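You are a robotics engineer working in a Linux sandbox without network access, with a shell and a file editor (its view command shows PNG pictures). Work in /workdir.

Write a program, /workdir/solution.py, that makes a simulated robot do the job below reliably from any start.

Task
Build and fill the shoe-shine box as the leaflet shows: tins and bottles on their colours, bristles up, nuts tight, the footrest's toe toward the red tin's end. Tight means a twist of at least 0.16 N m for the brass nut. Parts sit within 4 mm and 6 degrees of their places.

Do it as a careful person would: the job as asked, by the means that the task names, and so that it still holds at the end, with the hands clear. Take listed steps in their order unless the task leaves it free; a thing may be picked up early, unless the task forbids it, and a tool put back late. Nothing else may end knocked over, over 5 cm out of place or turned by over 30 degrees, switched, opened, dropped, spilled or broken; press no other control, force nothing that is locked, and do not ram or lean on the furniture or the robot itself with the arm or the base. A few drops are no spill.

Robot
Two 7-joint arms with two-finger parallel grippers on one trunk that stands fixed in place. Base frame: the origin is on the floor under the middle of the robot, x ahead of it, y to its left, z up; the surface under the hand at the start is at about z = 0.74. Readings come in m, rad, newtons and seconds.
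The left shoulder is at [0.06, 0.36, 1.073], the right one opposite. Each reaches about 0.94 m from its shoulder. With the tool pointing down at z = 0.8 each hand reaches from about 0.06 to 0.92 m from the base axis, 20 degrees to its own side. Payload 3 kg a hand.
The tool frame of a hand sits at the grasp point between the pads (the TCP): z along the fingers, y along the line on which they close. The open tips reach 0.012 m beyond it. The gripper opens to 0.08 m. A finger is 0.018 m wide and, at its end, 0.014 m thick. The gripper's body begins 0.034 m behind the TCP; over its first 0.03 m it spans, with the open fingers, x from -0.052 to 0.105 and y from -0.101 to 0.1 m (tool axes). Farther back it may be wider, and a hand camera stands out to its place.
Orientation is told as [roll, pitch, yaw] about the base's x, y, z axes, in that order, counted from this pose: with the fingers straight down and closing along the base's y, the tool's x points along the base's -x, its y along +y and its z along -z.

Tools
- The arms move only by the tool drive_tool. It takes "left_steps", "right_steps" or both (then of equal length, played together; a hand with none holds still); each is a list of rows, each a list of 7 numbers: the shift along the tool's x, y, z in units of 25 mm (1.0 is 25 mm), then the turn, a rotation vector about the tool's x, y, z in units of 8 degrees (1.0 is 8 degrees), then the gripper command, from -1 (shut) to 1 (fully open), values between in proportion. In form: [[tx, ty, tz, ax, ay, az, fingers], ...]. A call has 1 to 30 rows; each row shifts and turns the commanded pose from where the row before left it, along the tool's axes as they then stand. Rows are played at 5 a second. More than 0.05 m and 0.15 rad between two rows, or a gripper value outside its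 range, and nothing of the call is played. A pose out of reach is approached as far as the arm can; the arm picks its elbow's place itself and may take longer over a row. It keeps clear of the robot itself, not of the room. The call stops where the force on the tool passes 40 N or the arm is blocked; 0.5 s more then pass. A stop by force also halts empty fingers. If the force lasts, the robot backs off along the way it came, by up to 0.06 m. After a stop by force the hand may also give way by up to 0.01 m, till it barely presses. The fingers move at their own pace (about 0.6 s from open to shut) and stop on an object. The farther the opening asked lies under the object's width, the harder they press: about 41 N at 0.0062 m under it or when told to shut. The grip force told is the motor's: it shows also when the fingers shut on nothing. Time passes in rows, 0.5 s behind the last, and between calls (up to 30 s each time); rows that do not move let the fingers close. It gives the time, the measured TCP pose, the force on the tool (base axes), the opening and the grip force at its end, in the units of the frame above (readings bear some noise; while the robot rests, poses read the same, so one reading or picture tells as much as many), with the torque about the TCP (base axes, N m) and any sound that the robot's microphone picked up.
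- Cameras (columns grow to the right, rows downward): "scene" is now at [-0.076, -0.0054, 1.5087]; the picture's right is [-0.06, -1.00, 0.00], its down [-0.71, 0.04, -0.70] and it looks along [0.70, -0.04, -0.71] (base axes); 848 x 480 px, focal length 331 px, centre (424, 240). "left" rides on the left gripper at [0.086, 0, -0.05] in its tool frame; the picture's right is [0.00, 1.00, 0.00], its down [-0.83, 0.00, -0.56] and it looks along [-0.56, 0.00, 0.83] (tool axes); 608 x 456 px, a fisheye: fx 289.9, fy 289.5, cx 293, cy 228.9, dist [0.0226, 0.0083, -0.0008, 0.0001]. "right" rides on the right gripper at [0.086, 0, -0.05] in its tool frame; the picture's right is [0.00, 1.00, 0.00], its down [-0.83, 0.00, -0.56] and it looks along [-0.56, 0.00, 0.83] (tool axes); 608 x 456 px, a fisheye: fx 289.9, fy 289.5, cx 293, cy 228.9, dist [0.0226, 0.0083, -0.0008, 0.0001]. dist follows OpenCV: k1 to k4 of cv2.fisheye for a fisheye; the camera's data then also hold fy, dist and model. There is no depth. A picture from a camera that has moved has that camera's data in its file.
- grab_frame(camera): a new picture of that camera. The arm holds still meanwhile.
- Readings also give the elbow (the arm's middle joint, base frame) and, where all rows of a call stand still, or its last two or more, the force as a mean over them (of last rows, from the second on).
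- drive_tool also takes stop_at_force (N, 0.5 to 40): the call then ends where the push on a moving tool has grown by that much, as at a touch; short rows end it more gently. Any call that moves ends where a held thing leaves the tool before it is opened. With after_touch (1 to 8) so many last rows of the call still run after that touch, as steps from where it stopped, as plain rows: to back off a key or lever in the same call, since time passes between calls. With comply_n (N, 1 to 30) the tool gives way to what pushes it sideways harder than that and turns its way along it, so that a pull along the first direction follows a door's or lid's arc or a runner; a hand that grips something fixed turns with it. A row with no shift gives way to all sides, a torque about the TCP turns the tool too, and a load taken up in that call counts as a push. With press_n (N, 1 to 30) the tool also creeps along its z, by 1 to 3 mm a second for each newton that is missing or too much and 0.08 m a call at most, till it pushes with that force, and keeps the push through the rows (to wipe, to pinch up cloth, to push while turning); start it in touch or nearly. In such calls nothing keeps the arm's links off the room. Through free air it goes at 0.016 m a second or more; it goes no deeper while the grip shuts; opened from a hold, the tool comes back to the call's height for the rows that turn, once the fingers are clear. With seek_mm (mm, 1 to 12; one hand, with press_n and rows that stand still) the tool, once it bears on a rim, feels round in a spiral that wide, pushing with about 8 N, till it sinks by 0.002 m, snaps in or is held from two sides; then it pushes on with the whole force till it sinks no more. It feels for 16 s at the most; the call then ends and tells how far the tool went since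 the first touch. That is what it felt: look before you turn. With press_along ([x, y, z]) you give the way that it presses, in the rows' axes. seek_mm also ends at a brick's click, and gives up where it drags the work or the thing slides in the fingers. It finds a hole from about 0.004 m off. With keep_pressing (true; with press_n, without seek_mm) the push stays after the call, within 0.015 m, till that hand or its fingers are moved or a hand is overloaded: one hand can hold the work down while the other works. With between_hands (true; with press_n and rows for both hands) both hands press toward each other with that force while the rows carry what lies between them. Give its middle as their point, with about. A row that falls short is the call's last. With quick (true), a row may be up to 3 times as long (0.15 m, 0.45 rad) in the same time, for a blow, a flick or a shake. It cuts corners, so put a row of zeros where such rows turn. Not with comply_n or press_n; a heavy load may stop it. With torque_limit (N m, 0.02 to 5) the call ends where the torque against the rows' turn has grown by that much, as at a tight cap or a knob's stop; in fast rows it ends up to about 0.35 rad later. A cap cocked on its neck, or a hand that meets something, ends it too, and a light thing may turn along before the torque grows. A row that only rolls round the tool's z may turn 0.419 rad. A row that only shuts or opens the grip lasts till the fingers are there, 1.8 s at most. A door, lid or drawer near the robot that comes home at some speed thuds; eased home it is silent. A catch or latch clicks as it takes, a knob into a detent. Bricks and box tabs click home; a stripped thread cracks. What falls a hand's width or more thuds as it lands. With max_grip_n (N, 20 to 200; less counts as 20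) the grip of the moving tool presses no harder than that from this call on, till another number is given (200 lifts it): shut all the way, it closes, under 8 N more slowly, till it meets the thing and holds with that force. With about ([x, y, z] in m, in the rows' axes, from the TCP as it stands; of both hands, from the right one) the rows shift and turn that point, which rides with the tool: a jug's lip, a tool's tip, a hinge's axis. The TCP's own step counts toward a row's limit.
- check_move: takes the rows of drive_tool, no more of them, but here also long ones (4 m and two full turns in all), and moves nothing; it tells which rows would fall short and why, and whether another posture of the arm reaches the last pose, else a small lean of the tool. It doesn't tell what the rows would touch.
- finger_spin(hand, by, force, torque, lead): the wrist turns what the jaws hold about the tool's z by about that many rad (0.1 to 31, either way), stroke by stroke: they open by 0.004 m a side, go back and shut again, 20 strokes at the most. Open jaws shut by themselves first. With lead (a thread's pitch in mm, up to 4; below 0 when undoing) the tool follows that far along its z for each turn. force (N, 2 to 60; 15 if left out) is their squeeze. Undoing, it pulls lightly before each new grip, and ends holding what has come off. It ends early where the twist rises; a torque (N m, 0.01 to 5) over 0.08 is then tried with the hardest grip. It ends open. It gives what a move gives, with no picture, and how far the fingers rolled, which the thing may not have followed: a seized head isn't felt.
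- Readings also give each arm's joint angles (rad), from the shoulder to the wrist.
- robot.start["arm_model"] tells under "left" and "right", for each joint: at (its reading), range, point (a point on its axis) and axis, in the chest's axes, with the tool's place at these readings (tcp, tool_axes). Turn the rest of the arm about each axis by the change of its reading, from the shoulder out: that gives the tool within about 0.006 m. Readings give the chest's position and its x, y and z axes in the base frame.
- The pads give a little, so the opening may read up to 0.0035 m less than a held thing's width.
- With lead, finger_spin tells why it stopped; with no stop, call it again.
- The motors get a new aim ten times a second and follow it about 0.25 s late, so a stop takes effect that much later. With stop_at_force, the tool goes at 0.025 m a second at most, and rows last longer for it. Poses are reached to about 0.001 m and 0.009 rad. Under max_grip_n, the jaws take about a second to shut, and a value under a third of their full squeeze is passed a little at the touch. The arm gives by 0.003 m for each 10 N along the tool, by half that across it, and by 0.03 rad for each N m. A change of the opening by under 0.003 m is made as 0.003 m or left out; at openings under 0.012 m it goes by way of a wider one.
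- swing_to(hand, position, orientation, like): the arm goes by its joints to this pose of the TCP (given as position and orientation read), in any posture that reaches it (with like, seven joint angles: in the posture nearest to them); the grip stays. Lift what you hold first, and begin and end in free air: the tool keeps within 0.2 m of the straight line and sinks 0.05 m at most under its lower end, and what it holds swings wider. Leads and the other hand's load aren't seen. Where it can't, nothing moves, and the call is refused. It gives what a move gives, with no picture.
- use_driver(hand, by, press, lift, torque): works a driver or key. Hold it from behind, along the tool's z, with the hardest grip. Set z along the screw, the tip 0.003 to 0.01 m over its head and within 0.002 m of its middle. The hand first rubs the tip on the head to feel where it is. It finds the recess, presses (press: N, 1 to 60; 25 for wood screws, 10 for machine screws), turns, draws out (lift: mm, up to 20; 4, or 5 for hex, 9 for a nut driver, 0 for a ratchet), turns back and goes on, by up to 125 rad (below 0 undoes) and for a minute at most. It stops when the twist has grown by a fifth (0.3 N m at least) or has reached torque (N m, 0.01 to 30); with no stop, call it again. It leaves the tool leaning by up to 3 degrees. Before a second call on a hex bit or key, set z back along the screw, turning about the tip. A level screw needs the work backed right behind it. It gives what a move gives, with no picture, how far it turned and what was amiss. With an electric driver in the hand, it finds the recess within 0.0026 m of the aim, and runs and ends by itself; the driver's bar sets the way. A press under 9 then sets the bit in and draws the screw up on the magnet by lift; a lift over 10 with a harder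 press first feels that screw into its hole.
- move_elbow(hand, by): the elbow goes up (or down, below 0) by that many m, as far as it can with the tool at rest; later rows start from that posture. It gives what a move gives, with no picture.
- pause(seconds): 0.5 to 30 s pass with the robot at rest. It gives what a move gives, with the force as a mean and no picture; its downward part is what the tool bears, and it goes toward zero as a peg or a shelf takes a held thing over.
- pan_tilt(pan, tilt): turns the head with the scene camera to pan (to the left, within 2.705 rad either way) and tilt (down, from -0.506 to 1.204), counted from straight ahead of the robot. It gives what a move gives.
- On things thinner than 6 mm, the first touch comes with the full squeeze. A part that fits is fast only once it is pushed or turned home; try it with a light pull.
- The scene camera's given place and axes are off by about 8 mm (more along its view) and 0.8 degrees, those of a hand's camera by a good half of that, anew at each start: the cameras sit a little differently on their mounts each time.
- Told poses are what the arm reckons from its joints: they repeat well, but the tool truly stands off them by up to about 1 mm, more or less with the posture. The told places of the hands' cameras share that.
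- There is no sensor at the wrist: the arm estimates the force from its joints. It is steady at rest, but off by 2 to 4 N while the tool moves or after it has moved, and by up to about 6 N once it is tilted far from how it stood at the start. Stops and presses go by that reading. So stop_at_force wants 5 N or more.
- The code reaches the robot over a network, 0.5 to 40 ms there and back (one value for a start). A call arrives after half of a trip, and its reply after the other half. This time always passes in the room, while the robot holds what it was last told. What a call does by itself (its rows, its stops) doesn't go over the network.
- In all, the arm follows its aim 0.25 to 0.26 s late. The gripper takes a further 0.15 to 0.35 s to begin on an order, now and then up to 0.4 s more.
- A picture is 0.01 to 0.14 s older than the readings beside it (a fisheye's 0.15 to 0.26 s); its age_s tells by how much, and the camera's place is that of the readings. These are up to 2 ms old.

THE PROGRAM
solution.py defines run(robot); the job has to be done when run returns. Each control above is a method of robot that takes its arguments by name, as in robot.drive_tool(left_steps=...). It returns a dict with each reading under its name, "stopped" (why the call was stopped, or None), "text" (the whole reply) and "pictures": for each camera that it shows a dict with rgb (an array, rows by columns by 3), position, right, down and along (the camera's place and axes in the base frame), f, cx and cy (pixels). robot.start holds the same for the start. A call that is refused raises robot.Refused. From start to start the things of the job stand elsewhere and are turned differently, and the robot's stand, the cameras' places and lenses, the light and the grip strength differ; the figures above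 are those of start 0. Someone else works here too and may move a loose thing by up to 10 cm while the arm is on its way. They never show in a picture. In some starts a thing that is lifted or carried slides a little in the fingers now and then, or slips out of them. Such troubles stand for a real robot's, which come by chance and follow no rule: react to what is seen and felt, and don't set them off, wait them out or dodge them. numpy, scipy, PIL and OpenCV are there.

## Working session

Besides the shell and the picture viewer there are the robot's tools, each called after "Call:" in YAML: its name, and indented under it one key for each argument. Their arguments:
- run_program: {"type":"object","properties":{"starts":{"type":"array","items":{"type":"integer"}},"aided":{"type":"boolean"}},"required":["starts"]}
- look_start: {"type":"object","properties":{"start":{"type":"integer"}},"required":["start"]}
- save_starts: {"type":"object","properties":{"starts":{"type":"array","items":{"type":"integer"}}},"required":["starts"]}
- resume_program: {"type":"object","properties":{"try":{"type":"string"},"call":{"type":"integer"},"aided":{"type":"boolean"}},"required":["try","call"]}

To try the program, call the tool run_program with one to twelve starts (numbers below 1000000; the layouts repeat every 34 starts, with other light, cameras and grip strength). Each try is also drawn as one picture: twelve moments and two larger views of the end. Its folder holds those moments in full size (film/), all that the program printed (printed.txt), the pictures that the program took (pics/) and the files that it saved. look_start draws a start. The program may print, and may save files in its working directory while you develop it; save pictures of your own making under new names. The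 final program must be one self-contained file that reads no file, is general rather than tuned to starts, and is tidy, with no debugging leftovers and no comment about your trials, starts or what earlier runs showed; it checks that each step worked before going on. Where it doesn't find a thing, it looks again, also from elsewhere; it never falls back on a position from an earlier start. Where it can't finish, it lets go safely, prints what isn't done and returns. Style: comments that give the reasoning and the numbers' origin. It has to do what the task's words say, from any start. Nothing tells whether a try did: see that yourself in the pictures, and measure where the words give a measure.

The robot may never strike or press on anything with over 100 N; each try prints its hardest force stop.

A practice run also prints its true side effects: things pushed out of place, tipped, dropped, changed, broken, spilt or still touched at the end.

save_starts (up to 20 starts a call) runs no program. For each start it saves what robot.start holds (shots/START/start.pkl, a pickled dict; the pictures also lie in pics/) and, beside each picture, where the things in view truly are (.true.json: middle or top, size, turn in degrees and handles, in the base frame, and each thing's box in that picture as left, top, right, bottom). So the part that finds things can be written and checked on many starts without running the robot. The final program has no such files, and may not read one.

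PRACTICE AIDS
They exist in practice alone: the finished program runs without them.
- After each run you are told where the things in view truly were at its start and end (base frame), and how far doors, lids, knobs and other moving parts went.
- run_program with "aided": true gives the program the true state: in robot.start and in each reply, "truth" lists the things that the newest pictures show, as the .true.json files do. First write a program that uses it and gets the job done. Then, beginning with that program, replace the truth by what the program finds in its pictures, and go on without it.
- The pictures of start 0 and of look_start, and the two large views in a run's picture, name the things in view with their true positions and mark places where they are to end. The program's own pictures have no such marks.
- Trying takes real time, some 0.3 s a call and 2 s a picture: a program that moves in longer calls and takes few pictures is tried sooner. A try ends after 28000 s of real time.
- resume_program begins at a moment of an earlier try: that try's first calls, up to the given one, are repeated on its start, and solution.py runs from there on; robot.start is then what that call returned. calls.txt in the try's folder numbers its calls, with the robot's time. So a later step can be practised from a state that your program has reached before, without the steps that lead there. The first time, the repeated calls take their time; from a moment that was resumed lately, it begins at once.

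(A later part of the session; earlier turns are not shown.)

```bash
cd /workdir/dev; cat lg.sh; grep -n "TROUBLE" /workdir/runs/023_start*/log.txt | cut -c1-250; W=170 ./lg.sh 023_start29 | grep -v " look \| base \| side [0-9]" | grep -B8 -A12 TROUBLE | cut -c1-230 | head -130
```

```text
#!/bin/bash
# lg.sh run from to
awk -v a=${2:-0} -v b=${3:-99999} '$2>=a && $2<=b' /workdir/runs/$1/log.txt | sed -e "s/(\(right\|left\) hand): the force on the tool changed.*got\"//; s/, \"\(left\|right\) joints allow[^]]*\]//; s/{'stop_at_force': \([0-9]*\)} {'stopped': \"stopped in/F\1/; s/{'hand.*'force': 20}//; s/{'press_n[^}]*}/SEEK/; s/the twist at the wrist rose to the torque asked for/TWIST/; s/; the commanded pose is now the measured one//g; s/, 'stopped in row[^}]*}/}/; s/  */ /g; s/\[ /[/g" | cut -c1-${W:-170}
/workdir/runs/023_start29/log.txt:69:  90  184.5   TROUBLE carry the brown tin did not come up with the hand
/workdir/runs/023_start29/log.txt:232: 304  574.1   TROUBLE carry the side board did not come up with the hand
/workdir/runs/023_start29/log.txt:250: 325  629.2   TROUBLE carry the side board did not come up with the hand
/workdir/runs/023_start29/log.txt:476: 679 1590.5    TROUBLE set_down the right arm was stopped: stopped in row 4 (right hand): the held thing left the tool; the commanded pose is now the measured one
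/workdir/runs/023_start29/log.txt:477: 680 1592.0   TROUBLE carry the right arm was stopped: stopped in row 4 (right hand): the held thing left the tool; the commanded pose is now the measured one
 82 166.1 carry brown tin right c0.8 g[0. 0. 21.] l-0 place
 86 177.1 refit brown tin 0.66 d[0.3 1. 0.1] a0.2 
 86 177.1 refit black tin 0.74 d[-0.2 -0.4 0.1] a0.2 
 86 177.1 refit blue bottle 0.76 d[0.1 0.8 0.1] a0.3 
 86 177.1 refit nut 0.63 d[-0.2 0.9 0.2] a0.0 
 86 177.1 refit nut 0.72 d[-0.8 0.4 0.1] a0.0 
 86 177.1 refit footrest 0.76 d[-0.8 1.7 1.1] a2.4 
 90 184.5 * drive_tool {'stop_at_force': 15} {'stopped': 'stopped in row 6 (right hand): the held thing left the tool'} [0.1, -0.9, 0.7] 0.0403
 90 184.5 TROUBLE carry the brown tin did not come up with the hand
 90 184.5 free right
 93 190.0 hunt brown tin 0.2700
 93 190.0 review [-88.1 -302.1 0. ] 0.1450 0.2700
 103 208.8 refit black tin 0.75 d[0.1 0. 0.1] a0.2 
 103 208.8 refit blue bottle 0.77 d[-0.2 -0.2 -0. ] a0.1 
 103 208.8 refit nut 0.81 d[-0. -0.4 -0.6] a0.0 
 103 208.8 refit nut 0.71 d[0.6 -0. -0.2] a0.0 
 103 208.8 refit footrest 0.65 d[0.6 -0.6 -0.7] a2.2 
 103 208.8 found brown tin [-87.5 -301.1 -14. ] t0.1 y-0.1 0.72 
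 103 208.8 search took 2 leaflet [186.4 -5.9 -21.3] t0.2 y0.9
 103 208.8 carry brown tin right c0.8 g[0. 0. 21.] l-0 place
 106 219.5 refit brown tin 0.70 d[-0.6 -0.7 0. ] a0.0 
--
 289 548.5 * drive_tool F7 row 6 } [-0.5, -0.3, 0.3] 0.005
 289 548.5 -> 0.0009
 296 554.4 refit divider P 0.97 d[-0.1 0.1 -0.9] a0.6 
 296 554.4 carry side board right c1.1 g[-45. 0. 38.] l-10 place
 300 567.4 refit side board 0.86 d[0.1 -0.4 0. ] a0.0 
 300 567.4 refit side board 0.76 d[-0.9 -0.4 0.3] a2.0 
 300 567.4 refit end board 0.75 d[-1. -0.3 0.1] a0.1 
 304 574.1 * drive_tool {'stop_at_force': 15} {'stopped': 'stopped in row 5 (right hand): the held thing left the tool'} [-0.2, 0.8, -1.0] 0.0
 304 574.1 TROUBLE carry the side board did not come up with the hand
 304 574.1 free right
 307 579.6 hunt side board 0.2700
 307 579.6 review [-116.3 299.3 0. ] 0.1450 0.2700
 318 602.7 refit side board 0.84 d[0.8 0.1 -0.1] a0.3 
 318 602.7 refit end board 0.76 d[0.5 -0.1 0.1] a0.2 
 318 602.7 found side board [-115.6 297.7 -13.9] t0.1 y89.8 0.64 
 318 602.7 search took 12 leaflet [186.4 -5.9 -21.3] t0.2 y0.9
 318 602.7 carry side board left c1.2 g[30. 0. 44.] l-0 place
 321 622.8 refit side board 0.77 d[1.7 2.4 0.1] a0.1 
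 321 622.8 refit side board 0.75 d[0.5 0.7 0. ] a0.1 
 321 622.8 refit end board 0.63 d[0.5 0.7 0.2] a0.2 
 325 629.2 * drive_tool {'stop_at_force': 15} {'stopped': 'stopped in row 4 (left hand): the held thing left the tool'} [1.7, 1.6, 0.4] 0.0
 325 629.2 TROUBLE carry the side board did not come up with the hand
 325 629.2 free left
 328 634.7 hunt side board 0.2700
 328 634.7 review [-113.4 300.4 0. ] 0.1450 0.2700
 338 653.5 refit side board 0.85 d[0.1 -0.6 -0.2] a0.3 
 338 653.5 refit end board 0.84 d[0.1 -0.3 -0.2] a0.2 
 338 653.5 found side board [-115. 296.9 -13.9] t0.1 y-90.0 0.68 
 338 653.5 search took 12 leaflet [186.4 -5.9 -21.3] t0.2 y0.9
 338 653.5 carry side board right c1.6 g[-75. 0. 35.] l-0 place
 343 682.0 refit side board 0.87 d[-1.3 -0.6 -0. ] a0.1 
 343 682.0 refit side board 0.71 d[-1.4 0. 0.3] a0.3 
 343 682.0 refit end board 0.72 d[-1. 0.1 -0. ] a0.2 
 348 690.4 set_down right [76.4 0. -0.4] t0.1 y90.1 P:side board
--
 660 1557.0 hold footrest 2 0.56 [0.3 0.2 0.2] [-0.1 -0.3 -0.3] before after 
 661 1560.4 * drive_tool F7 row 6 } [-1.3, -0.7, 0.2] 0.0056
 661 1560.4 -> 0.0014
 668 1566.0 refit footrest 0.66 d[-0.2 -0.5 -0.1] a0.3 
 668 1566.0 carry footrest right c0.0 g[0. 0. 21.] l-0 place
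 673 1580.5 refit footrest 0.80 d[-0.7 0.6 -0. ] a0.3 
 678 1589.1 set_down right [0.9 -0.3 123.5] t0.0 y-89.9 P:footrest
 679 1590.5 * drive_tool {} {'stopped': 'stopped in row 4 (right hand): the held thing left the tool'} [0.5, -0.7, 0.6] 0.0
 679 1590.5 TROUBLE set_down the right arm was stopped: stopped in row 4 (right hand): the held thing left the tool
 680 1592.0 TROUBLE carry the right arm was stopped: stopped in row 4 (right hand): the held thing left the tool
 680 1592.0 free right
 683 1597.6 hunt footrest 0.2700
 683 1597.6 review [0.7 -341.3 0. ] 0.1450 0.2700
 693 1616.5 found footrest [-0.7 -356.6 -1.5] t0.8 y-89.9 0.71 
 693 1616.5 search took 10 leaflet [186.4 -5.9 -21.3] t0.2 y0.9
 693 1616.5 carry footrest right c0.0 g[0. 0. 21.] l-0 place
 696 1634.4 refit footrest 0.63 d[0.2 -1.5 1.3] a0.6 
 701 1643.1 set_down right [0.9 -0. 124.1] t0.0 y-90.1 P:footrest
 707 1656.4 refit end board P 0.58 d[0.2 0.2 -0.1] a0.2 
 707 1656.4 refit end board P 0.55 d[-0.8 0.6 -0.2] a0.3 
 707 1656.4 refit bridge P 0.67 d[-0.1 0.4 0. ] a0.1 
 707 1656.4 hold footrest 2 0.52 [-1.6 -0.4 -0.9] [0.3 4.8 -0.4] before after 
```

View /workdir/runs/023_start29/film.png

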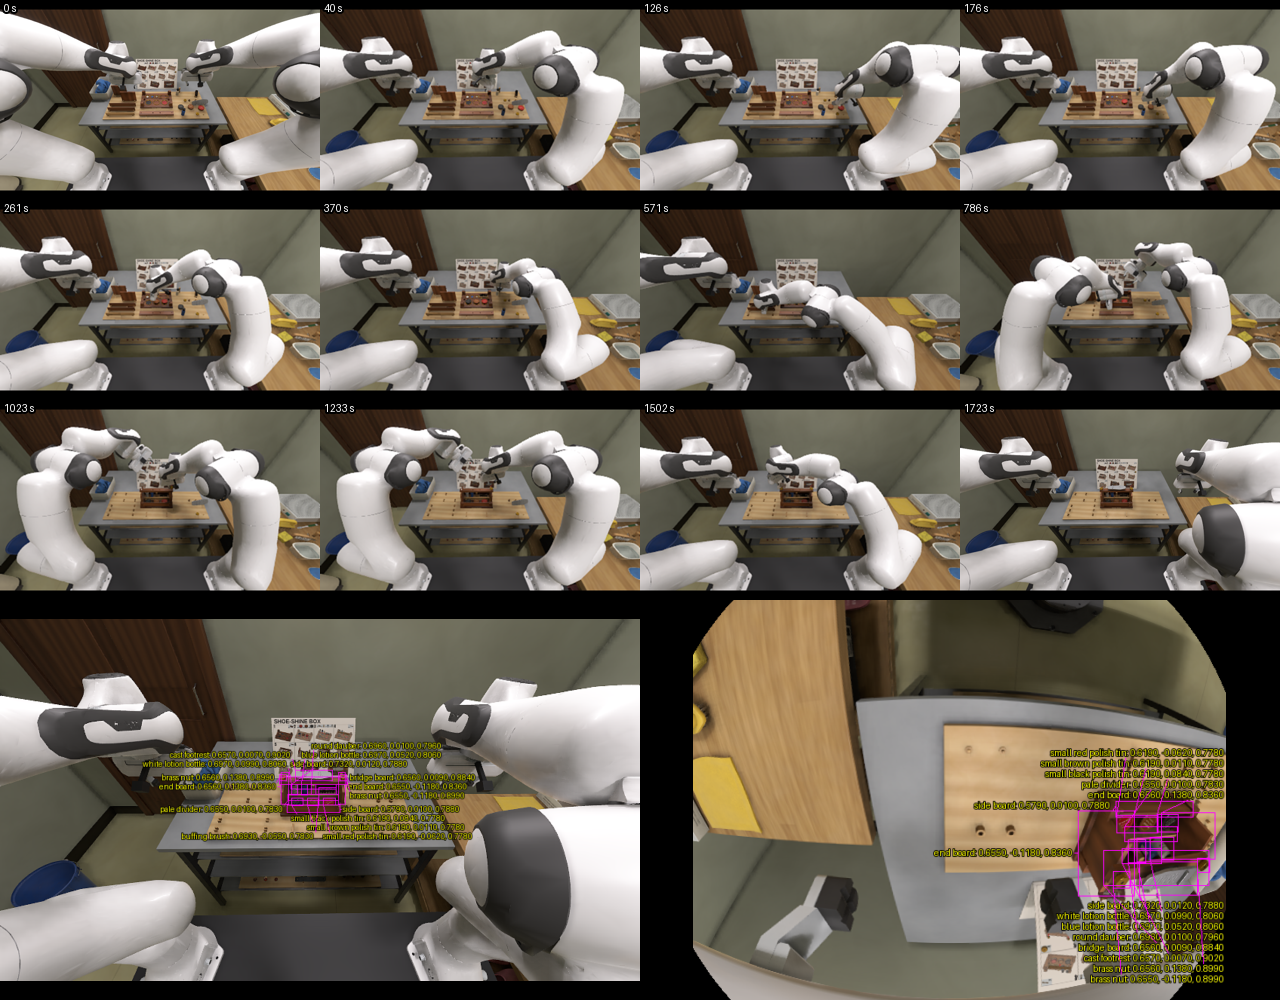

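```bash
cd /workdir/dev; cat src/50_arm.py src/65_places.py
```

```text
# ---------------------------------------------------------------------------
# The arms. Outside this class every pose is in the box's axes. Each arm has
# its own pose of the box, which takes up that arm's errors of about 1 mm.
# ---------------------------------------------------------------------------

DOWN = np.diag([-1.0, 1.0, -1.0, 1.0])   # the tool at orientation [0, 0, 0]
FULL_OPENING = 80 * MM
STRETCH = 0.713      # shoulder to wrist; the straight arm has 0.719 m
TWIST = 156 * DEG    # the last joint goes 164 degrees either way from its middle
STEEPEST = 62 * DEG  # the most that a hand leans near the table; farther, its wrist comes down on things
BALLS = np.array([0.07, 0.115, 0.09, 0.1, 0.11, 0.12, 0.13])   # radii round the fingers, the hand at any twist, the forearm
HIGH = 0.36          # from this height a held end board swings clear of the finished box
ELBOW_UP = [0.0, -0.2, 0.0, 2.3, 0.0, 1.0, 0.0]   # joint angles of a hand that points down before its shoulder
SHORT = 'it fell short of its aim'


class Trouble(Exception):
    """A step did not go as planned. The job looks again and tries anew."""


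def across(v, axis):
    return v - axis * np.sum(v * axis, -1, keepdims=True)


class Arm:
    def __init__(self, robot, side):
        self.robot, self.side, self.sign = robot, side, 1 if side == 'left' else -1
        self.other = None
        self.reading = robot.start
        self.box = np.eye(4)
        self.mount, self.gain = np.eye(4), 1.0
        self.told_aim = self.told
        self.opening = FULL_OPENING
        self.load = self.hold = None   # the thing in the fingers, and its pose in the tool's axes

    def read(self, name):
        return self.reading[f'{self.side}_{name}']

    @property
    def told(self):
        return frame(self.read('position'), Rotation.from_euler('xyz', self.read('orientation')).as_rotvec()) @ DOWN

    @property
    def pose(self):
        return inverse(self.box) @ self.told

    @property
    def aim(self):
        return inverse(self.box) @ self.told_aim

    @property
    def gap(self):
        return self.read('finger_gap')

    @property
    def shoulder(self):
        return carry(inverse(self.box), (0.06, 0.36 * self.sign, 1.073))

    @property
    def elbow(self):
        return carry(inverse(self.box), self.read('elbow'))

    @property
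    def park(self):
        """High on the arm's own side, out of the other arm's way and of the head camera's view."""
        return inverse(self.box) @ shift(0.42, 0.42 * self.sign, 1.08) @ DOWN

    @property
    def is_parked(self):
        return apart(self.pose, self.park)[0] < 20 * MM

    @property
    def twist(self):
        """The last joint's turn: 0 with the camera toward the arm. Its range has its middle at 45 degrees toward the other arm."""
        return self.sign * self.read('joint angles')[6]

    def posture(self, poses):
        """For tool poses, with the elbow up: the distance from shoulder to wrist, the twist, and the wrist's bend.

        By the arm's model the wrist lies 0.207 m behind the TCP and 0.088 m beside the tool's axis. Upper arm and
        forearm are 0.327 and 0.393 m long, and the forearm's axis dips 12 degrees more than the line between its ends.
        """
        x, z = poses[..., :3, 0], poses[..., :3, 2]
        out = poses[..., :3, 3] - 0.207 * z - self.shoulder
        wrist = out - 0.088 * unit(across(out, z))
        stretch = np.linalg.norm(wrist, axis=-1, keepdims=True)
        dip = (np.arccos(np.clip((stretch ** 2 + 0.393 ** 2 - 0.327 ** 2) / (2 * 0.393 * stretch), -1, 1))
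               + 12 * DEG - np.arcsin(wrist[..., 2:] / stretch))
        level = unit(across(wrist, UP))
        bend = np.arcsin(np.sum(z * (-level * np.sin(dip) - UP * np.cos(dip)), -1))
        # When the tool leans sideways, the elbow takes about a third of that on itself and the wrist the rest.
        side = across(0.7 * (level * np.cos(dip) - UP * np.sin(dip)) + 0.3 * unit(out), z)
        twist = np.arctan2(np.sum(np.cross(side, x) * z, -1), -np.sum(side * x, -1))
        middle = -45 * DEG * self.sign
        return stretch[..., 0], middle + wrapped(twist - middle), bend

    def effort(self, poses, steepest=STEEPEST):
        """How awkward tool poses are for this arm; infinite where it cannot take them.

        A wrist that is nearly straight flips over at the least lean to a side, and then hangs at its joints' ends.
        """
        stretch, twist, bend = self.posture(poses)
        off_middle = abs(twist + 45 * DEG * self.sign)
        lean = np.arccos(np.clip(-poses[..., 2, 2], -1, 1))
        effort = ((np.maximum(stretch - 0.67, 0) / 0.03) ** 2 + (off_middle / (135 * DEG)) ** 6 + (lean / (50 * DEG)) ** 2
                  + (np.maximum(25 * DEG - bend, 0) / (17 * DEG)) ** 2)
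        possible = (stretch < STRETCH) & (off_middle < TWIST) & (lean < steepest) & (bend > -15 * DEG)
        possible[possible] = self.room(poses[possible], self.other.park[None]) > 0
        return np.where(possible, effort, np.inf)

    def balls(self, poses, aside=0.0):
        """For tool poses, the middles of BALLS. The elbow is taken to stand over the middle between shoulder and wrist, or that far aside."""
        tcp, z = poses[..., :3, 3], poses[..., :3, 2]
        wrist = tcp - 0.207 * z
        forearm = (self.shoulder - wrist) / 2 + 0.2 * UP + aside
        return np.stack([tcp - 0.01 * z, tcp - 0.08 * z] + [wrist + share * forearm for share in np.linspace(0, 1, 5)], -2)

    def room(self, poses, other_poses):
        """For each tool pose, the least distance to the other arm at any of its poses, with its elbow as far aside as now."""
        other = self.other
        theirs = other.balls(other_poses, other.elbow - other.balls(other.pose)[-1])
        gaps = np.linalg.norm(self.balls(poses)[:, None, :, None] - theirs[:, None], axis=-1)
        return (gaps - BALLS - BALLS[:, None]).min((1, 2, 3))

    def within_reach(self, pose):
        """The pose, drawn toward the shoulder as far as needed."""
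        for _ in range(4):
            excess = self.posture(pose)[0] - STRETCH
            if excess > 0:
                pose = frame(unit((self.shoulder - pose[:3, 3]) * (1, 1, 0)) * (excess + 0.2 * MM)) @ pose
        return pose

    def row(self, a, b):
        step = inverse(a) @ b
        fingers = np.clip(2 * self.opening / FULL_OPENING - 1, -1, 1)
        return [float(v) for v in (*step[:3, 3] / (25 * MM), *rotation_vector(step) / (8 * DEG), fingers)]

    def call(self, tool, **arguments):
        try:
            self.reading = getattr(self.robot, tool)(**arguments)
        except self.robot.Refused as refusal:
            raise Trouble(f'{tool} was refused: {refusal}') from refusal
        if self.load:
            self.load.pose = self.pose @ self.hold
        return self.reading

    def drive(self, poses, step=35 * MM, swing=7.5 * DEG, **options):
        """Goes through the poses in rows no longer than step and swing. Returns why it stopped, or None."""
        path = [self.told_aim]
        for goal in poses:
            goal = self.box @ goal
            distance, angle = apart(path[-1], goal)
            count = max(1, int(np.ceil(max(distance / step, angle / swing) - 1e-6)))
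            path += [between(path[-1], goal, (k + 1) / count) for k in range(count)]
        rows = [self.row(a, b) for a, b in zip(path, path[1:])]
        for part in np.array_split(np.arange(len(rows)), int(np.ceil(len(rows) / 30))):
            stopped = self.call('drive_tool', **{f'{self.side}_steps': [rows[k] for k in part]}, **options)['stopped']
            # The robot counts rows on from its own aim, not from where the tool stands. That aim is
            # the path's end as long as the arm followed; otherwise the tool's place is the best guess.
            self.told_aim = path[part[-1] + 1]
            distance, angle = apart(self.told, self.told_aim)
            if stopped or distance > 5 * MM or angle > 2 * DEG:
                self.told_aim = self.told
            if stopped or distance > 12 * MM or angle > 5 * DEG:
                return stopped or SHORT
        return None

    def move(self, poses, **options):
        """A move through free air, which has to arrive."""
        stopped = self.drive(poses, **options)
        if stopped:
            raise Trouble(f'the {self.side} arm was stopped: {stopped}')

    def raise_elbow(self):
        """The elbow stays wherever leaning moves have left it. It is put back up once it has swung 30 degrees aside."""
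        side = carry(turn(z=self.twist), (0.088, 0, -0.207))
        line = unit(carry(self.pose, side) - self.shoulder)
        if unit(across(self.elbow - self.shoulder, line)) @ unit(across(UP, line)) < np.cos(30 * DEG):
            self.call('move_elbow', hand=self.side, by=0.3)

    def twist_to(self, twist):
        """Turns the hand about its own axis, the way round that the last joint has room for."""
        for _ in range(3):
            change = twist - self.twist
            if abs(change) > 10 * DEG:
                self.drive([self.aim @ turn(z=-change * share) for share in (1 / 3, 2 / 3, 1)])

    def unwind(self):
        """Parks the arm from any posture, by its joints."""
        for _ in range(12):
            # With a joint at its end, each call plays only one row.
            if self.pose[2, 3] < HIGH - 12 * MM:
                self.drive([self.within_reach(shift(z=HIGH - self.aim[2, 3]) @ self.aim)], stop_at_force=20)
        over = self.box @ shift(z=HIGH - self.park[2, 3]) @ self.park
        stopped = self.call('swing_to', hand=self.side, position=over[:3, 3].tolist(), orientation=[0, 0, 0], like=ELBOW_UP)['stopped']
        self.told_aim = self.told
        if stopped:
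            raise Trouble(f'the {self.side} arm was stopped: {stopped}')
        self.move([self.park])

    def settle(self, goal, within=0.35 * MM):
        """Brings the tool to a pose more exactly than a plain move does. Returns whether it got near.

        The arm leaves out changes under about 1 mm or half a degree, so it is led off by 3 mm and
        1.5 degrees, toward its shoulder, and comes back in one row, until it lands well.
        """
        off = nudged(goal, np.array([-3, 3 * self.sign, 3]) * MM, np.array([-1.5 * self.sign, -1.5, 1.5]) * DEG)
        for attempt in range(7):
            self.told_aim = between(self.told_aim, self.told, 1 / (1 + attempt) if attempt < 2 else 0.35)
            self.move([off] * 3 + [goal])
            miss = self.pose @ inverse(goal)
            if (np.linalg.norm(self.pose[:2, 3] - goal[:2, 3]) < within
                    and np.linalg.norm(rotation_vector(miss)) < within / 0.1):
                break
        return apart(self.pose, goal)[0] < 3 * MM

    def grip(self, opening):
        self.opening = float(np.clip(opening, 0, FULL_OPENING))
        self.drive([self.aim] * 2)

    def back_off(self, by=60 * MM):
        """Draws the open fingers off a thing, slowly as long as they are beside it."""
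        start = self.aim
        self.move([start @ shift(z=-25 * MM)], step=8 * MM)
        self.move([start @ shift(z=-by)])

    def look(self, *near):
        """A picture from the hand's camera. near names the other arm if its hand may be in the picture."""
        # The picture is up to 0.26 s older than the readings, so the arm has to have stood for that long.
        self.call('pause', seconds=0.5)
        picture = self.robot.grab_frame(camera=self.side)['pictures'][self.side]
        view = View(picture, self.mount, [(hand_shape(round(self.gap / MM)), self.told)], self.gain)
        view.rebase(self.box)
        view.in_front += [(hand_shape(round(arm.gap / MM), True), arm.pose) for arm in near]
        return view
# ---------------------------------------------------------------------------
# The leaflet's steps
# ---------------------------------------------------------------------------


class Place:
    """Where a part belongs. mouth is the height over its seat at which the part first meets its holder."""

    def __init__(self, kind, x, y, z, yaw, mouth):
        self.kind, self.mouth = kind, mouth * MM
        self.seat = shift(x * MM, y * MM, z * MM) @ turn(z=yaw * DEG)
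        self.tries = 0
        self.tight = False

    def filler(self, scene):
        return next((thing for thing in scene.things if thing.place is self), None)

    def is_done(self, scene):
        return self.filler(scene) is not None and (self.tight or self.kind != 'nut')

    def goal(self, scene):
        """The part's pose there. Boards have about 1 mm of play, so what goes on them follows them as they stand."""
        nominal = scene.base.pose @ self.seat
        placed = [t for t in scene.things if t.place]
        studs = [carry(t.pose, (0, 0, STUD_TOP * MM)) for t in placed if t.kind == 'end board']
        bridges = [t.pose for t in placed if t.kind == 'bridge']
        if self.kind == 'bridge' and len(studs) == 2:
            middle, along = np.mean(studs, 0), studs[0] - studs[1]
        elif self.kind == 'nut' and len(studs) == 2:
            middle, along = min(studs, key=lambda stud: np.linalg.norm(stud - nominal[:3, 3])), nominal[:3, 0]
        elif self.kind == 'footrest' and bridges:
            middle, along = bridges[0][:3, 3], bridges[0][:3, 0]
        else:
            return nominal
        return frame((*middle[:2], nominal[2, 3]), (0, 0, heading(along * np.sign(along @ nominal[:3, 0]))))

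    def holds(self, scene, thing):
        """Whether a part sits here. The holders keep a seated part within 3 mm; the job allows 4 mm and 6 degrees."""
        off = inverse(self.goal(scene)) @ thing.pose
        if self.kind == 'nut' and not self.tight:
            # A nut is in place as soon as it is on its stud, however far up.
            off[2, 3] -= np.clip(off[2, 3], 0, self.mouth - 4 * MM)
        skew = tilt(off) if is_round(self.kind) else min(apart(off @ like, np.eye(4))[1] for like in SYMMETRIES[self.kind])
        return np.linalg.norm(off[:3, 3]) < 3.8 * MM and skew < 5 * DEG


def leaflet_steps():
    """The places, step by step. Within a step the order is free; the far side comes first, while it is easy to reach."""

    def seats(*kinds):
        return [Place(kind, *SEATS[kind], 0, 90, FRAME_HEIGHT) for kind in kinds]

    deck = END_HEIGHT + BRIDGE_HEIGHT
    return [seats('red tin', 'brown tin', 'black tin'),
            seats('brush', 'dauber', 'blue bottle', 'white bottle'),
            [Place('divider', 0, 0, 0, 90, FORK_HEIGHT)],
            [Place('side board', x, 0, 0, 90, POST_HEIGHT) for x in (76, -76)],
            [Place('end board', 0, y, 0, 0, POST_HEIGHT) for y in (-STUD_Y, STUD_Y)],
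            [Place('bridge', 0, 0, END_HEIGHT, 90, STUD_TOP - END_HEIGHT)],
            [Place('nut', 0, y, deck, 0, STUD_TOP - deck) for y in (-STUD_Y, STUD_Y)],
            # The toe points to the red tin's end.
            [Place('footrest', 0, 0, deck, 90 * np.sign(SEATS['red tin'][1]), PEG_LENGTH)]]


def choose_leg(arms, scene, places):
    """The next carry toward filling one of these places: (place, thing, leg)."""
    loose = [t for t in scene.things if not t.place and t.pose is not None]

    def parts(place):
        # Of two like parts, one that has fallen onto the box goes first: it lies in the other's way.
        like = [t for t in loose if t.kind == place.kind]
        return [t for t in like if (ground(carry(t.pose, t.shape.corners)) == 0).any()] or like

    def to_open_ground(thing, *without):
        return None if is_level(thing.pose) else plan_aside(arms, scene.obstacles(thing, *without), thing)

    for place in places:
        plans = [(t, plan_carry(arms, scene.obstacles(t), t, place, place.goal(scene))) for t in parts(place)]
        plans = [(t, leg) for t, leg in plans if leg]
        if plans:
            return place, *min(plans, key=lambda plan: plan[1].cost + 4 * (plan[1].place is None))
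    # A part that lies askew is moved to open ground. Failing that, one or two loose neighbours that bar the hand are.
    wanted = [(place, thing) for place in places for thing in parts(place)]
    for place, thing in wanted:
        if leg := to_open_ground(thing):
            return place, thing, leg
    for count, (place, thing) in itertools.product((1, 2), wanted):
        goal = place.goal(scene)
        near = [t for t in sorted(loose, key=lambda t: np.linalg.norm(t.centre - thing.centre)) if t is not thing
                and np.linalg.norm(t.centre - [thing.centre, goal[:3, 3]], axis=1).min() < t.shape.radius + 0.13]
        for others in itertools.combinations(near, count):
            if plan_carry(arms, scene.obstacles(thing, *others), thing, place, goal) or to_open_ground(thing, *others):
                for other in others:
                    if leg := plan_aside(arms, scene.obstacles(other), other):
                        return place, other, leg
    return places[0], None, None
```

```bash
cd /workdir/dev; cat src/60_plan.py
```

```text
# ---------------------------------------------------------------------------
# Planning: which hand takes a thing, how, and by which way
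# ---------------------------------------------------------------------------

SPARE = 5 * MM        # room on either side of a thing between the open fingers
RELEASE = 3 * MM      # the same when letting go, where the thing lies between them for sure
SLIDE = 25 * MM       # a held thing may have slid this far down in the fingers since it was seen
HOVER = SLIDE + 5 * MM   # it waits this far above its holder while the cameras check both
RACK_MOUTH = 16 * MM  # the depth of the racks' slots
LEAST_ROOM = 0.4 * MM  # between the padded hand and anything else
CLEAR_OFF = 0.16      # from this far back a hand goes its way without regard to the other one
STAND_OFF = 55 * MM   # from this far back the hand's camera has the thing in the middle of its picture


class Grasp:
    """The tool's pose in a thing's axes. The fingers close along closing, and come along approach turned by lean about it.

    A thing that is held far from its middle pivots: it may swing down as it is lifted. In a rough grasp the pads
    meet it askew, and it turns in some unknown way as they shut.
    """

    def __init__(self, point, closing, approach, lean, width, cost, pivots=False, rough=False):
        y = np.array(closing, float)
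        z = carry(frame(turn=y * lean * DEG), approach)
        self.pose = frame(np.array(point) * MM)
        self.pose[:3, :3] = np.stack([np.cross(y, z), y, z], 1)
        self.width, self.cost, self.pivots, self.rough = width * MM, cost, pivots, rough
        self.is_square = z[2] < -0.999


def grasps_of(kind):
    """All the ways to hold a part. The cost prefers a square hold near its middle."""
    across, inward = (0, 1, 0), (0, 0, -1)
    slight, any_lean = range(-40, 41, 10), range(-150, 151, 5)

    def aside(lean, by):
        # A hand that comes from the side stays short of the axis, so that its tips clear the ground under a lying part.
        return by * np.sign(lean) * (abs(lean) > 30)

    if 'tin' in kind:
        ways = [((0, 0, z), lean, 51.5, (z - 19) / 6 + (lean / 25) ** 2) for z in (19, 21, 23) for lean in slight]
    elif 'bottle' in kind:
        # Fingers on the cap have to stay clear of the shoulder, which they would wedge down.
        ways = [((aside(lean, 4), 0, z), lean, width, cost + min((lean / 45) ** 2, 1.5)) for lean in any_lean
                for z, width, cost in ((73.5 if abs(lean) < 65 else 69, 21.6, 0.4), (47, 27.6, 0), (33, 27.6, 0), (14, 27.6, 0.5))]
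    elif kind == 'dauber':
        ways = [((aside(lean, by), 0, z), lean, width, cost + min((lean / 45) ** 2, 1.5)) for lean in any_lean
                for z, by, width, cost in ((56, 8.5, 15.3, 0.5), (50, 8.5, 15.3, 0.2), (42, 8.5, 15.3, 0),
                                           (34, 8.5, 15.3, 0.1), (7, 7, 22, 0.8))]
    elif kind == 'brush':
        ways = [((x, 0, z), lean, 27.5, (x / 25) ** 2 + (z - 15) / 4 + (lean / 25) ** 2)
                for x in (-32, -16, 0, 16, 32) for z in (15, 17, 19, 21) for lean in slight]
    elif kind == 'nut':
        ways = [((aside(lean, 5), 0, z), lean, 26, abs(z - 15) / 3 + min((lean / 20) ** 2, 2))
                for lean in range(-120, 121, 5) for z in ((15, 17, 19) if abs(lean) < 60 else (12,))]
    elif kind == 'bridge':
        ways = [((x, 0, z), lean, 36, (x / 40) ** 2 + (lean / 25) ** 2 + (z - 13) / 8)
                for x in (-40, -20, 0, 20, 40) for z in (13, 17.5, 20) for lean in slight]
    elif kind == 'footrest':
        ways = [((x, 0, 21), lean, 49 + 0.15 * x, (x / 20) ** 2 + (lean / 25) ** 2) for x in (-15, 0, 10) for lean in slight]
    else:
        length, thickness, height = 2 * SHAPES[kind].solids[0].corners.max(0) / MM * (1, 1, 0.5)
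        # A deep grip has more to spare if the board slides. At 36 mm from its middle, the divider has no tin beside it.
        ways = [((x, 0, height - depth), lean, thickness, (x / 70) ** 2 + (lean / 25) ** 2 + (14 - depth) / 25)
                for x in (*range(-105, 106, 15), -36, 36) if abs(x) < length / 2 - 9 for depth in (-2, 4, 7, 14) for lean in slight]
    grasps = [Grasp(point, across, inward, lean, width, cost) for point, lean, width, cost in ways]
    if kind == 'footrest':
        # It has no symmetry that would turn the hand round. Tipped over, only its heel bar can be had.
        grasps += [Grasp(point, (0, -1, 0), inward, lean, width, cost) for point, lean, width, cost in ways]
        grasps += [Grasp((-33, y, z), (side, 0, 0), inward, lean, 4.5, 3 + (lean / 40) ** 2 + (z - 38) / 2 + abs(y) / 20)
                   for side in (-1, 1) for lean in slight for y in (-10, 0, 10) for z in (38.5, 40, 41.5)]
    return fitting(kind, grasps)


def turning_grasps_of(kind):
    """Further ways to hold a part, for when it lies on its side or upside down and has to be handed over."""
    leans, height = range(-30, 31, 15), SHAPES[kind].high[2] / MM
    # From below: points, and the width across y. From a side: places along x, how far short of the middle, and the width along z.
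    below, beside = {
        'tin': (([(0, 0, 3), (0, 0, 7)], 51.5), ([0], (12, 20), 22.3)),
        'nut': (([(0, 0, 1), (0, 0, 2.5)], 26), None),
        'brush': (([(x, 0, z) for x in (-30, -15, 0, 15, 30) for z in (2, 8)], 27.5), ((-32, 32), (1, 5), 32.4)),
        'footrest': (([(x, 0, 3) for x in (-15, 0, 15)], 15), None),
        'bridge': (None, (range(-60, 61, 30), (0, 12), BRIDGE_HEIGHT)),
        'divider': (None, (range(-105, 106, 15), (6, 10.3), height)),
        'side board': (None, (range(-105, 106, 15), (6, 10.3), height))}.get('tin' if 'tin' in kind else kind, (None, None))
    ways = []
    if below:
        ways += [(point, (0, 1, 0), (0, 0, 1), below[1]) for point in below[0]]
    if beside:
        ways += [((x, short, beside[2] / 2), (0, 0, 1), (0, -1, 0), beside[2]) for x in beside[0] for short in beside[1]]
    return fitting(kind, [Grasp(point, np.multiply(closing, way_round), approach, lean, width,
                                np.sum(np.square(point[:2])) / 40 ** 2 + (lean / 25) ** 2)
                          for point, closing, approach, width in ways for way_round in (-1, 1) for lean in leans])


def rough_grasps_of(thing):
    """Ways to take a thing however it lies: from above, with the fingers closing level across its length or nearly so."""
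    length = heading(thing.pose[:2, 2 if is_round(thing.kind) else 0])
    ways = []
    for yaw, lean in itertools.product(range(0, 360, 30), (-30, 0, 30)):
        axes = inverse(thing.pose) @ frame(thing.centre) @ turn(z=length + yaw * DEG) @ turn(y=lean * DEG) @ DOWN
        x, y, z = carry(inverse(axes), thing.shape.points).T / MM
        for along, depth in itertools.product(range(-105, 106, 15), (-2, 6, 14)):
            beside = abs(x - along) < 9
            if np.ptp(y) < 65 and beside.any() and abs(along) <= max(x.max() - 9, 0):
                level = z[beside].min() + depth
                met = y[beside & (z < level + 12)]
                point = carry(axes, np.array([along, (met.min() + met.max()) / 2, level]) * MM) / MM
                cost = np.ptp(y) / 20 + (along / 60) ** 2 + (14 - depth) / 10 + (lean / 30) ** 2
                ways.append(Grasp(point, axes[:3, 1], axes[:3, 2], 0, np.ptp(met), cost, rough=True))
    return fitting(thing.kind, ways)


def fitting(kind, grasps):
    """The grasps in which the open hand is clear of the part itself."""
    points = SHAPES[kind].points
    return [g for g in grasps if block_distance(carry(inverse(g.pose), points), padded_hand(g.width + 2 * SPARE)) > 0]


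def symmetries_of(kind):
    """The turns about its own z that leave a part as it is."""
    step = 360 if kind == 'footrest' else 15 if is_round(kind) else 180
    return np.array([turn(z=angle * DEG) for angle in range(0, 360, step)])


GRASPS = {kind: grasps_of(kind) for kind in SHAPES}
TURNING_GRASPS = {kind: turning_grasps_of(kind) for kind in SHAPES}
SYMMETRIES = {kind: symmetries_of(kind) for kind in SHAPES}
# An end board that lies flat is too wide for the fingers, and only its stud can be had.
STUD_GRASPS = fitting('end board', [Grasp((0, side * (7.5 + lean / 12), 124 + lean / 6), (1, 0, 0), (0, -side, 0), side * lean, 5.6, 6,
                                          pivots=True) for side in (-1, 1) for lean in (0, 10, 20, 30, 35)])


def alike(kind, *poses):
    """The poses, each turned by all of a part's symmetries. A round part starts from the roll at which the fingers close level."""
    return np.reshape([pose @ turn(z=heading(pose[2, :2]) * is_round(kind)) @ SYMMETRIES[kind] for pose in poses], (-1, 4, 4))


class Station:
    """Poses, each as good as the next, at which a thing is taken or set down, and what each grasp of each arm costs there.

    The thing comes down from rise above. square allows only grasps along the thing's own axis.
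    rocking lets the hand come 7 degrees askew, which reaches 25 mm farther; a light, loose thing
    rocks into line as the fingers shut.
    """

    def __init__(self, arms, obstacles, poses, grasps, rise=RACK_MOUTH + HOVER, spare=SPARE, square=False, rocking=False):
        self.arms, self.obstacles, self.grasps, self.spare = arms, obstacles, grasps, spare
        rocks = np.array([0, -7, 7] if rocking else [0]) * DEG
        self.poses = np.concatenate([poses @ nudged(np.eye(4), spin=(rock, 0, 0), about=(0, 0, 7 * MM)) for rock in rocks])
        tools = self.poses @ np.array([grasp.pose for grasp in grasps])[:, None]
        self.efforts = np.array([np.maximum(arm.effort(tools), arm.effort(shift(z=rise) @ tools)) for arm in arms])
        self.efforts += 2 * np.repeat(rocks != 0, len(poses))
        for failed in obstacles.failures:
            # What has gone wrong once is tried from another side: 15 mm or 30 degrees make a difference.
            change = (tools - failed)[..., :3, :] / (0.7, 0.7, 0.7, 15 * MM)
            self.efforts += 3 * np.exp(-np.sum(change ** 2, (-1, -2)))
        self.efforts[:, [square and not grasp.is_square for grasp in grasps]] = np.inf
        self.costs = self.efforts.min(-1)   # at the least, as long as the room for the hand is not checked
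        self.checked = {}

    def check(self, way):
        """Finds the one of the poses at which this (arm, grasp) has it easiest."""
        grasp, efforts = self.grasps[way[1]], self.efforts[way]
        hand = padded_hand(grasp.width + 2 * self.spare)
        self.costs[way], self.checked[way] = np.inf, None
        for k in np.argsort(efforts):
            if efforts[k] >= self.costs[way]:
                break
            room = np.inf
            # The empty hand comes and goes along its fingers, the loaded one straight up and down.
            for back, up in ((0, 0), (12 * MM, 0), (30 * MM, 0), (STAND_OFF, 0), (0, 20 * MM)):
                tool = shift(z=up) @ self.poses[k] @ grasp.pose @ shift(z=-back)
                room = min(room, self.obstacles.clearance(tool, hand, 6 * MM))
                if room < LEAST_ROOM:
                    break
            cost = efforts[k] + (1 - room / (6 * MM)) ** 2
            if room >= LEAST_ROOM and cost < self.costs[way]:
                self.costs[way], self.checked[way] = cost, self.poses[k]

    def cheapest(self, arm, count):
        """Up to count of the cheapest ways for one arm, as (cost, grasp, the thing's pose)."""
        rank, found = self.arms.index(arm), []
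        own = np.array([grasp.cost for grasp in self.grasps], float)
        while len(found) < count and np.isfinite((costs := self.costs[rank] + own).min()):
            way = rank, costs.argmin()
            if way in self.checked:
                found.append((costs.min(), self.grasps[way[1]], self.checked[way]))
                own[way[1]] = np.inf
            else:
                self.check(way)
        return found


class Leg:
    """One carry: an arm takes a thing with a grasp and sets it down at a goal.

    start and goal are the thing's poses, each turned by the symmetry that suits the arm. place is
    the place in the box that the goal stands for, or None if the thing is only set down for a new grip.
    If another leg follows as then, the goal lies in the air, where the other hand takes the thing over.
    """

    def __init__(self, cost, arm, grasp, start, goal):
        self.cost, self.arm, self.grasp, self.start, self.goal = cost, arm, grasp, start, goal
        self.place = self.then = None


def plan_leg(start, goal, limit=np.inf):
    """The cheapest carry under limit from one station to another, or None."""
    while True:
        costs = start.costs + goal.costs + [grasp.cost for grasp in start.grasps]
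        way = np.unravel_index(costs.argmin(), costs.shape)
        if not costs[way] < limit:
            return None
        unchecked = [station for station in (start, goal) if way not in station.checked]
        if not unchecked:
            return Leg(costs[way], start.arms[way[0]], start.grasps[way[1]], start.checked[way], goal.checked[way])
        unchecked[0].check(way)


MEETING_TURNS = np.array([turn(z=yaw * DEG) @ turn(x=slope * DEG) @ turn(y=roll * DEG)
                          for yaw in (-20, 0, 20) for slope in (-20, 0, 20) for roll in range(0, 360, 15)])


def swept_hand(width):
    """The room that a hand needs to come along its fingers, open, and to shut on this width."""
    shut, open_ = padded_hand(width), padded_hand(width + 2 * SPARE)
    return np.where(np.arange(6) % 2, np.maximum(shut, open_), np.minimum(shut, open_)) - [0, 0, 0, 0, CLEAR_OFF, 0]


def meeting(giver, obstacles, give, take):
    """The easiest pose in the air for a thing on which two hands have these poses, and its cost.

    The hands come each from its own side, over the work board's middle, and as low as there is room for them.
    """
    line = unit(take[:3, 2] - give[:3, 2]) * giver.sign
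    aside = unit(np.cross(line, np.eye(3)[abs(line).argmin()]))
    axes = frame((give[:3, 3] + take[:3, 3]) / 2)
    axes[:3, :3] = np.stack([aside, line, np.cross(aside, line)], 1)
    hand = padded_hand(FULL_OPENING)
    for height in (0.16, 0.2, 0.24, 0.28):
        poses = shift(-0.1, 0, height) @ MEETING_TURNS @ inverse(axes)
        efforts = sum(arm.effort(poses @ grasp @ shift(z=-back), 95 * DEG) / 4
                      for arm, grasp in ((giver, give), (giver.other, take)) for back in (0, CLEAR_OFF))
        for k in np.argsort(efforts)[:3]:
            if np.isfinite(efforts[k]) and all(obstacles.clearance(poses[k] @ grasp @ shift(z=-back), hand, 30 * MM) >= 30 * MM
                                               for grasp in (give, take) for back in (0, CLEAR_OFF)):
                return efforts[k], poses[k]
    return np.inf, None


def plan_hand_over(start, goal, symmetries, limit=np.inf):
    """The cheapest carry under limit from one station to another with a change of hands on the way, or None."""
    pairs = [(first[0] + second[0], giver, first, second) for giver in start.arms
             for first, second in itertools.product(start.cheapest(giver, 20), goal.cheapest(giver.other, 60))]
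    best = None
    for cost, giver, (_, give, taken), (_, take, set_down) in sorted(pairs, key=lambda pair: pair[0]):
        if cost + 1.5 > limit:
            break
        hands = swept_hand(give.width), swept_hand(take.width)
        room, like = max([(blocks_apart(*hands, inverse(give.pose) @ like @ take.pose), like) for like in symmetries], key=lambda way: way[0])
        # The two arms disagree by up to 2 mm, and more room is better in case the thing slides.
        cost += 2 * max(1 - room / (12 * MM), 0) ** 2
        if room > 2 * MM and cost + 1.5 < limit:
            effort, pose = meeting(giver, start.obstacles, give.pose, like @ take.pose)
            if cost + effort < limit:
                limit = cost + effort
                best = Leg(limit, giver, give, taken, pose)
                best.then = Leg(0, giver.other, take, pose @ like, set_down)
    return best


def holders(obstacles, thing):
    """The poses of a thing in those of its racks or sockets that are free."""
    poses = [SOCKETS, SOCKETS @ turn(z=np.pi)] if thing.kind == 'footrest' else [pose for kind, pose in RACKS if kind == thing.kind]
    above_holder = bounding_block(thing.shape) + [0, 0, 0, 0, 20 * MM, 0]
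    return [pose for pose in poses if obstacles.clearance(pose, above_holder, standing=True) > 2 * MM]


def free_spots(obstacles, thing, goal, lean=np.eye(4)):
    """Poses on the work board at which a thing can wait, upright or turned by lean, which points its top toward the robot or a side."""
    lying = not is_level(lean)
    yaws = (0, 40, -40, 80, -80) if lying else [0] if is_round(thing.kind) else (0, 45, 90, 135)
    stances = stances_of(thing.shape, lean, np.multiply(yaws, DEG))
    cells = level_grid(shift(z=BOARD_Z), (-0.175, 0.11), (-0.4, 0.41), 15 * MM).reshape(-1, 3)
    cells = cells[ground(cells) == BOARD_Z]
    # Best are places on the way, near the robot and far from other things: there the hands have the most choice.
    room = cKDTree(obstacles.points[obstacles.points[:, 2] > BOARD_Z + 13 * MM, :2]).query(cells[:, :2])[0]
    cost = np.linalg.norm(cells - thing.centre, axis=1) + np.linalg.norm(cells - goal[:3, 3], axis=1)
    poses, chosen = [], []
    for cell in cells[np.argsort(cost + 2 * cells[:, 0] - (2 + 5 * lying) * np.minimum(room, 0.1))]:
        if len(poses) < 10 + 15 * lying and all(np.linalg.norm(cell - other) > 45 * MM for other in chosen):
            free = [frame(cell) @ stance for stance in stances
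                    if obstacles.clearance(frame(cell) @ stance, bounding_block(thing.shape), 16 * MM, standing=True) > 15 * MM]
            poses, chosen = poses + free, chosen + [cell] * bool(free)
    return poses


def plan_carry(arms, obstacles, thing, place, goal):
    """The first leg of the cheapest way to bring a thing to its place, or None.

    If no one grasp suits both ends, the thing is stood up on the way, and a lying one that is hard
    to reach is first laid nearer. Each further leg counts as much as a quite awkward grasp. What
    no one hand can turn the right way up is handed from one to the other.
    """
    kind, extra = thing.kind, 4
    on_its_side = abs(thing.pose[2, 2]) < 0.5
    grasps, laid = GRASPS[kind], turn(y=-(94 if kind == 'dauber' else 90) * DEG)
    start = Station(arms, obstacles, alike(kind, thing.pose), grasps, rocking=kind == 'brush')
    # A nut is run down in the grip that brought it, unless it lay on its side and so is held aslant.
    end = Station(arms, obstacles, alike(kind, goal), grasps, place.mouth + HOVER, RELEASE, square=kind == 'nut' and not on_its_side)
    # Stations from which the place can be reached, each with the cost of the legs that follow.
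    onward = [(0, end)]
    best, total = plan_leg(start, end), np.inf
    if best:
        best.place, total = place, best.cost

    @functools.cache
    def stations(lying):
        poses = holders(obstacles, thing) or free_spots(obstacles, thing, goal, laid if lying else np.eye(4))
        return [Station(arms, obstacles, alike(kind, pose), grasps) for pose in poses]

    for lying in (False, True, True) if is_tall(kind) or (kind == 'nut' and on_its_side) else (False,):
        if total < extra + 3 or (lying and best):
            break
        reached = []
        for station in stations(lying):
            rest = total - extra
            for cost, target in sorted(onward, key=lambda way: way[0])[:5]:
                leg = plan_leg(station, target, rest - cost)
                rest = cost + leg.cost if leg else rest
            if rest < total - extra:
                reached.append((rest + extra, station))
                if leg := plan_leg(start, station, total - extra - rest):
                    best, total = leg, leg.cost + extra + rest
        onward = reached if lying else onward + reached
    if not best and tilt(thing.pose) > 30 * DEG:
        start = Station(arms, obstacles, alike(kind, thing.pose), grasps + TURNING_GRASPS[kind])
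        for rest, station in [(0, end)] + [(extra, station) for station in stations(False)[:4]]:
            if leg := plan_hand_over(start, station, SYMMETRIES[kind], total - rest):
                best, total, leg.then.place = leg, leg.cost + rest, place if station is end else None
    return best


def plan_aside(arms, obstacles, thing):
    """A carry that takes a thing well away from where it is, or None. It is stood up if it can be, else left as it lies."""
    kind, pose = thing.kind, thing.pose
    as_it_lies = turn(z=np.pi - heading(pose[:2, 2])) @ frame(turn=rotation_vector(pose))

    def away(poses):
        return [other for other in poses if np.linalg.norm(carry(other, thing.shape.centre) - thing.centre) > 60 * MM]

    for grasps, starts, goals in (
            (GRASPS[kind], alike(kind, pose), alike(kind, *away(holders(obstacles, thing)))),
            (GRASPS[kind] + STUD_GRASPS * (kind == 'end board'), alike(kind, pose), alike(kind, *away(free_spots(obstacles, thing, pose)))),
            (rough_grasps_of(thing), pose[None], shift(z=8 * MM) @ np.reshape(away(free_spots(obstacles, thing, pose, as_it_lies)), (-1, 4, 4)))):
        if grasps and len(goals) and (leg := plan_leg(Station(arms, obstacles, starts, grasps), Station(arms, obstacles, goals, grasps))):
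            return leg
    return None


def refuge(arms, obstacles, thing, leg):
    """A free pose at which a thing can be set down as the leg's hand holds it."""
    for pose in holders(obstacles, thing) + free_spots(obstacles, thing, leg.goal):
        for _, _, turned in Station(arms, obstacles, alike(thing.kind, pose), [leg.grasp]).cheapest(leg.arm, 1):
            return turned
    raise Trouble(f'there is no free spot for the {thing.kind}')


def lean_and_yaw(arm, pose, twist):
    """A tool pose as a lean from straight down (rotation vector) after a yaw, counted the way the wrist gets to that twist."""
    axis = np.cross(-UP, pose[:3, 2])
    lean = unit(axis) * np.arctan2(np.linalg.norm(axis), -pose[2, 2])
    yaw = heading((frame(turn=-lean) @ pose @ DOWN)[:2, 0])
    expected = twist + heading(pose[:3, 3] - arm.shoulder)
    return lean, expected + wrapped(yaw - expected)


def route(arm, obstacles, goal):
    """Poses that lead the tool up, across at the lowest height that keeps clear of everything, and down to goal."""
    start = arm.aim
    (lean_a, yaw_a), (lean_b, yaw_b) = lean_and_yaw(arm, start, arm.twist), lean_and_yaw(arm, goal, arm.posture(goal)[1])
    count = int(max(np.linalg.norm(goal[:2, 3] - start[:2, 3]) / (20 * MM),
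                    (abs(yaw_b - yaw_a) + np.linalg.norm(lean_b - lean_a)) / (7 * DEG))) + 2
    level = [frame(start[:3, 3] + share * (goal[:3, 3] - start[:3, 3]), lean_a + share * (lean_b - lean_a))
             @ turn(z=yaw_a + share * (yaw_b - yaw_a)) @ DOWN for share in np.linspace(0, 1, count)]
    hand = padded_hand(max(arm.opening, arm.gap))

    def free(pose):
        return obstacles.clearance(pose, hand) >= 8 * MM and (not arm.load or all(
            obstacles.clearance(shift(z=-down) @ pose @ arm.hold, bounding_block(arm.load.shape)) >= 9 * MM for down in (0, SLIDE / 2, SLIDE)))

    # The empty hand keeps over the height of a bottle, in case one has been moved into its way.
    for height in np.arange(max(min(start[2, 3], goal[2, 3]), 0 if arm.load else 0.09), 0.42, 15 * MM):
        raised = [arm.within_reach(shift(z=max(0, height - pose[2, 3])) @ pose) for pose in level]
        if all(free(pose) for pose in raised):
            # The arm follows a quarter of a second late; a row at rest keeps it from cutting a corner.
            return np.array([raised[0], *raised, raised[-1], goal])
    raise Trouble('no free way for the hand')


ATTITUDES = np.array([turn(z=side * DEG) @ turn(y=lean * DEG) @ turn(z=yaw * DEG) @ DOWN for lean in (0, 15, 30, 45)
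                      for side in range(0, 360 if lean else 1, 30) for yaw in range(0, 360, 30)])


def looking_at(target, distance, gaze):
    """Tool poses from which the hand's camera has a point at this distance and this angle from the tool's axis, and its places."""
    poses, sight = ATTITUDES.copy(), np.array([-np.sin(gaze), 0, np.cos(gaze)])
    poses[:, :3, 3] = target - poses[:, :3, :3] @ (np.array([86, 0, -50]) * MM + distance * sight)
    return poses, target - distance * poses[:, :3, :3] @ sight


def viewpoint(arms, scene, target, distance, taken):
    """An arm and a tool pose for looking at a point, from another side than the views already taken."""
    # The camera looks 34 degrees off the tool's axis, and the fingers fill its picture from 50 degrees on.
    poses, eyes = looking_at(target, distance, 20 * DEG)
    costs = 4 * (1 - (eyes[:, 2] - target[2]) / distance) + sum(
        4 * np.exp(-np.sum((eyes - view.pose[:3, 3]) ** 2, 1) / (0.5 * distance) ** 2) for view in taken)
    options = [(cost, arm, k) for rank, arm in enumerate(arms) for k, cost in enumerate(costs + arm.effort(poses) + rank)]
    obstacles, hand = scene.obstacles(), padded_hand(FULL_OPENING)
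    for cost, arm, k in sorted(options, key=lambda option: option[0]):
        if np.isfinite(cost) and obstacles.clearance(poses[k], hand, 20 * MM) >= 20 * MM:
            return arm, poses[k]
    return None, None


def side_view(arm, scene, margin):
    """A pose from which the other hand's camera sees the thing in this one from the side, or None."""
    thing, helper, obstacles = arm.load, arm.other, scene.obstacles()
    target, normal = thing.centre, arm.aim[:3, 1]
    poses, eyes = map(np.concatenate, zip(*[looking_at(target, distance, 32 * DEG) for distance in (0.28, 0.33, 0.39, 0.46)]))
    # The other hand is to go down, draw back and go home while the helper stands there.
    busy = np.array([shift(z=-60 * MM) @ arm.aim, arm.aim @ shift(z=-60 * MM)] + [
        between(arm.aim, arm.park, share) for share in (0, 0.25, 0.5)])
    # A view is worth the more the nearer it is, and the more squarely it shows the plane of the pads.
    worths = 8 * (0.3 + abs(unit(eyes - target) @ normal)) * 0.3 / np.linalg.norm(eyes - target, axis=1)
    # From lower than 23 degrees the base shows too flat to tie the two views together.
    usable = (helper.room(poses, busy) > margin) & (unit(eyes - target)[:, 2] > np.sin(23 * DEG))
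    efforts = np.where(usable, helper.effort(poses), np.inf)
    points = carry(thing.pose, thing.shape.points[::len(thing.shape.points) // 60 + 1])
    hiding = scene.others(thing) + [(hand_shape(round(arm.gap / MM), True), arm.aim)]
    best, chosen = 0, None
    for k in np.argsort(efforts - worths)[:60]:
        if efforts[k] - worths[k] >= best:
            break
        hidden = [shape.hides(carry(inverse(pose), points), carry(inverse(pose), eyes[k]), 0) for shape, pose in hiding]
        cost = efforts[k] - worths[k] * (1 - np.any(hidden, 0).mean())
        if cost < best and obstacles.clearance(poses[k], padded_hand(FULL_OPENING), 20 * MM) >= 20 * MM:
            if helper.room(route(helper, obstacles, poses[k])[2:], arm.aim[None]).min() > 0:
                best, chosen = cost, poses[k]
    return chosen
```

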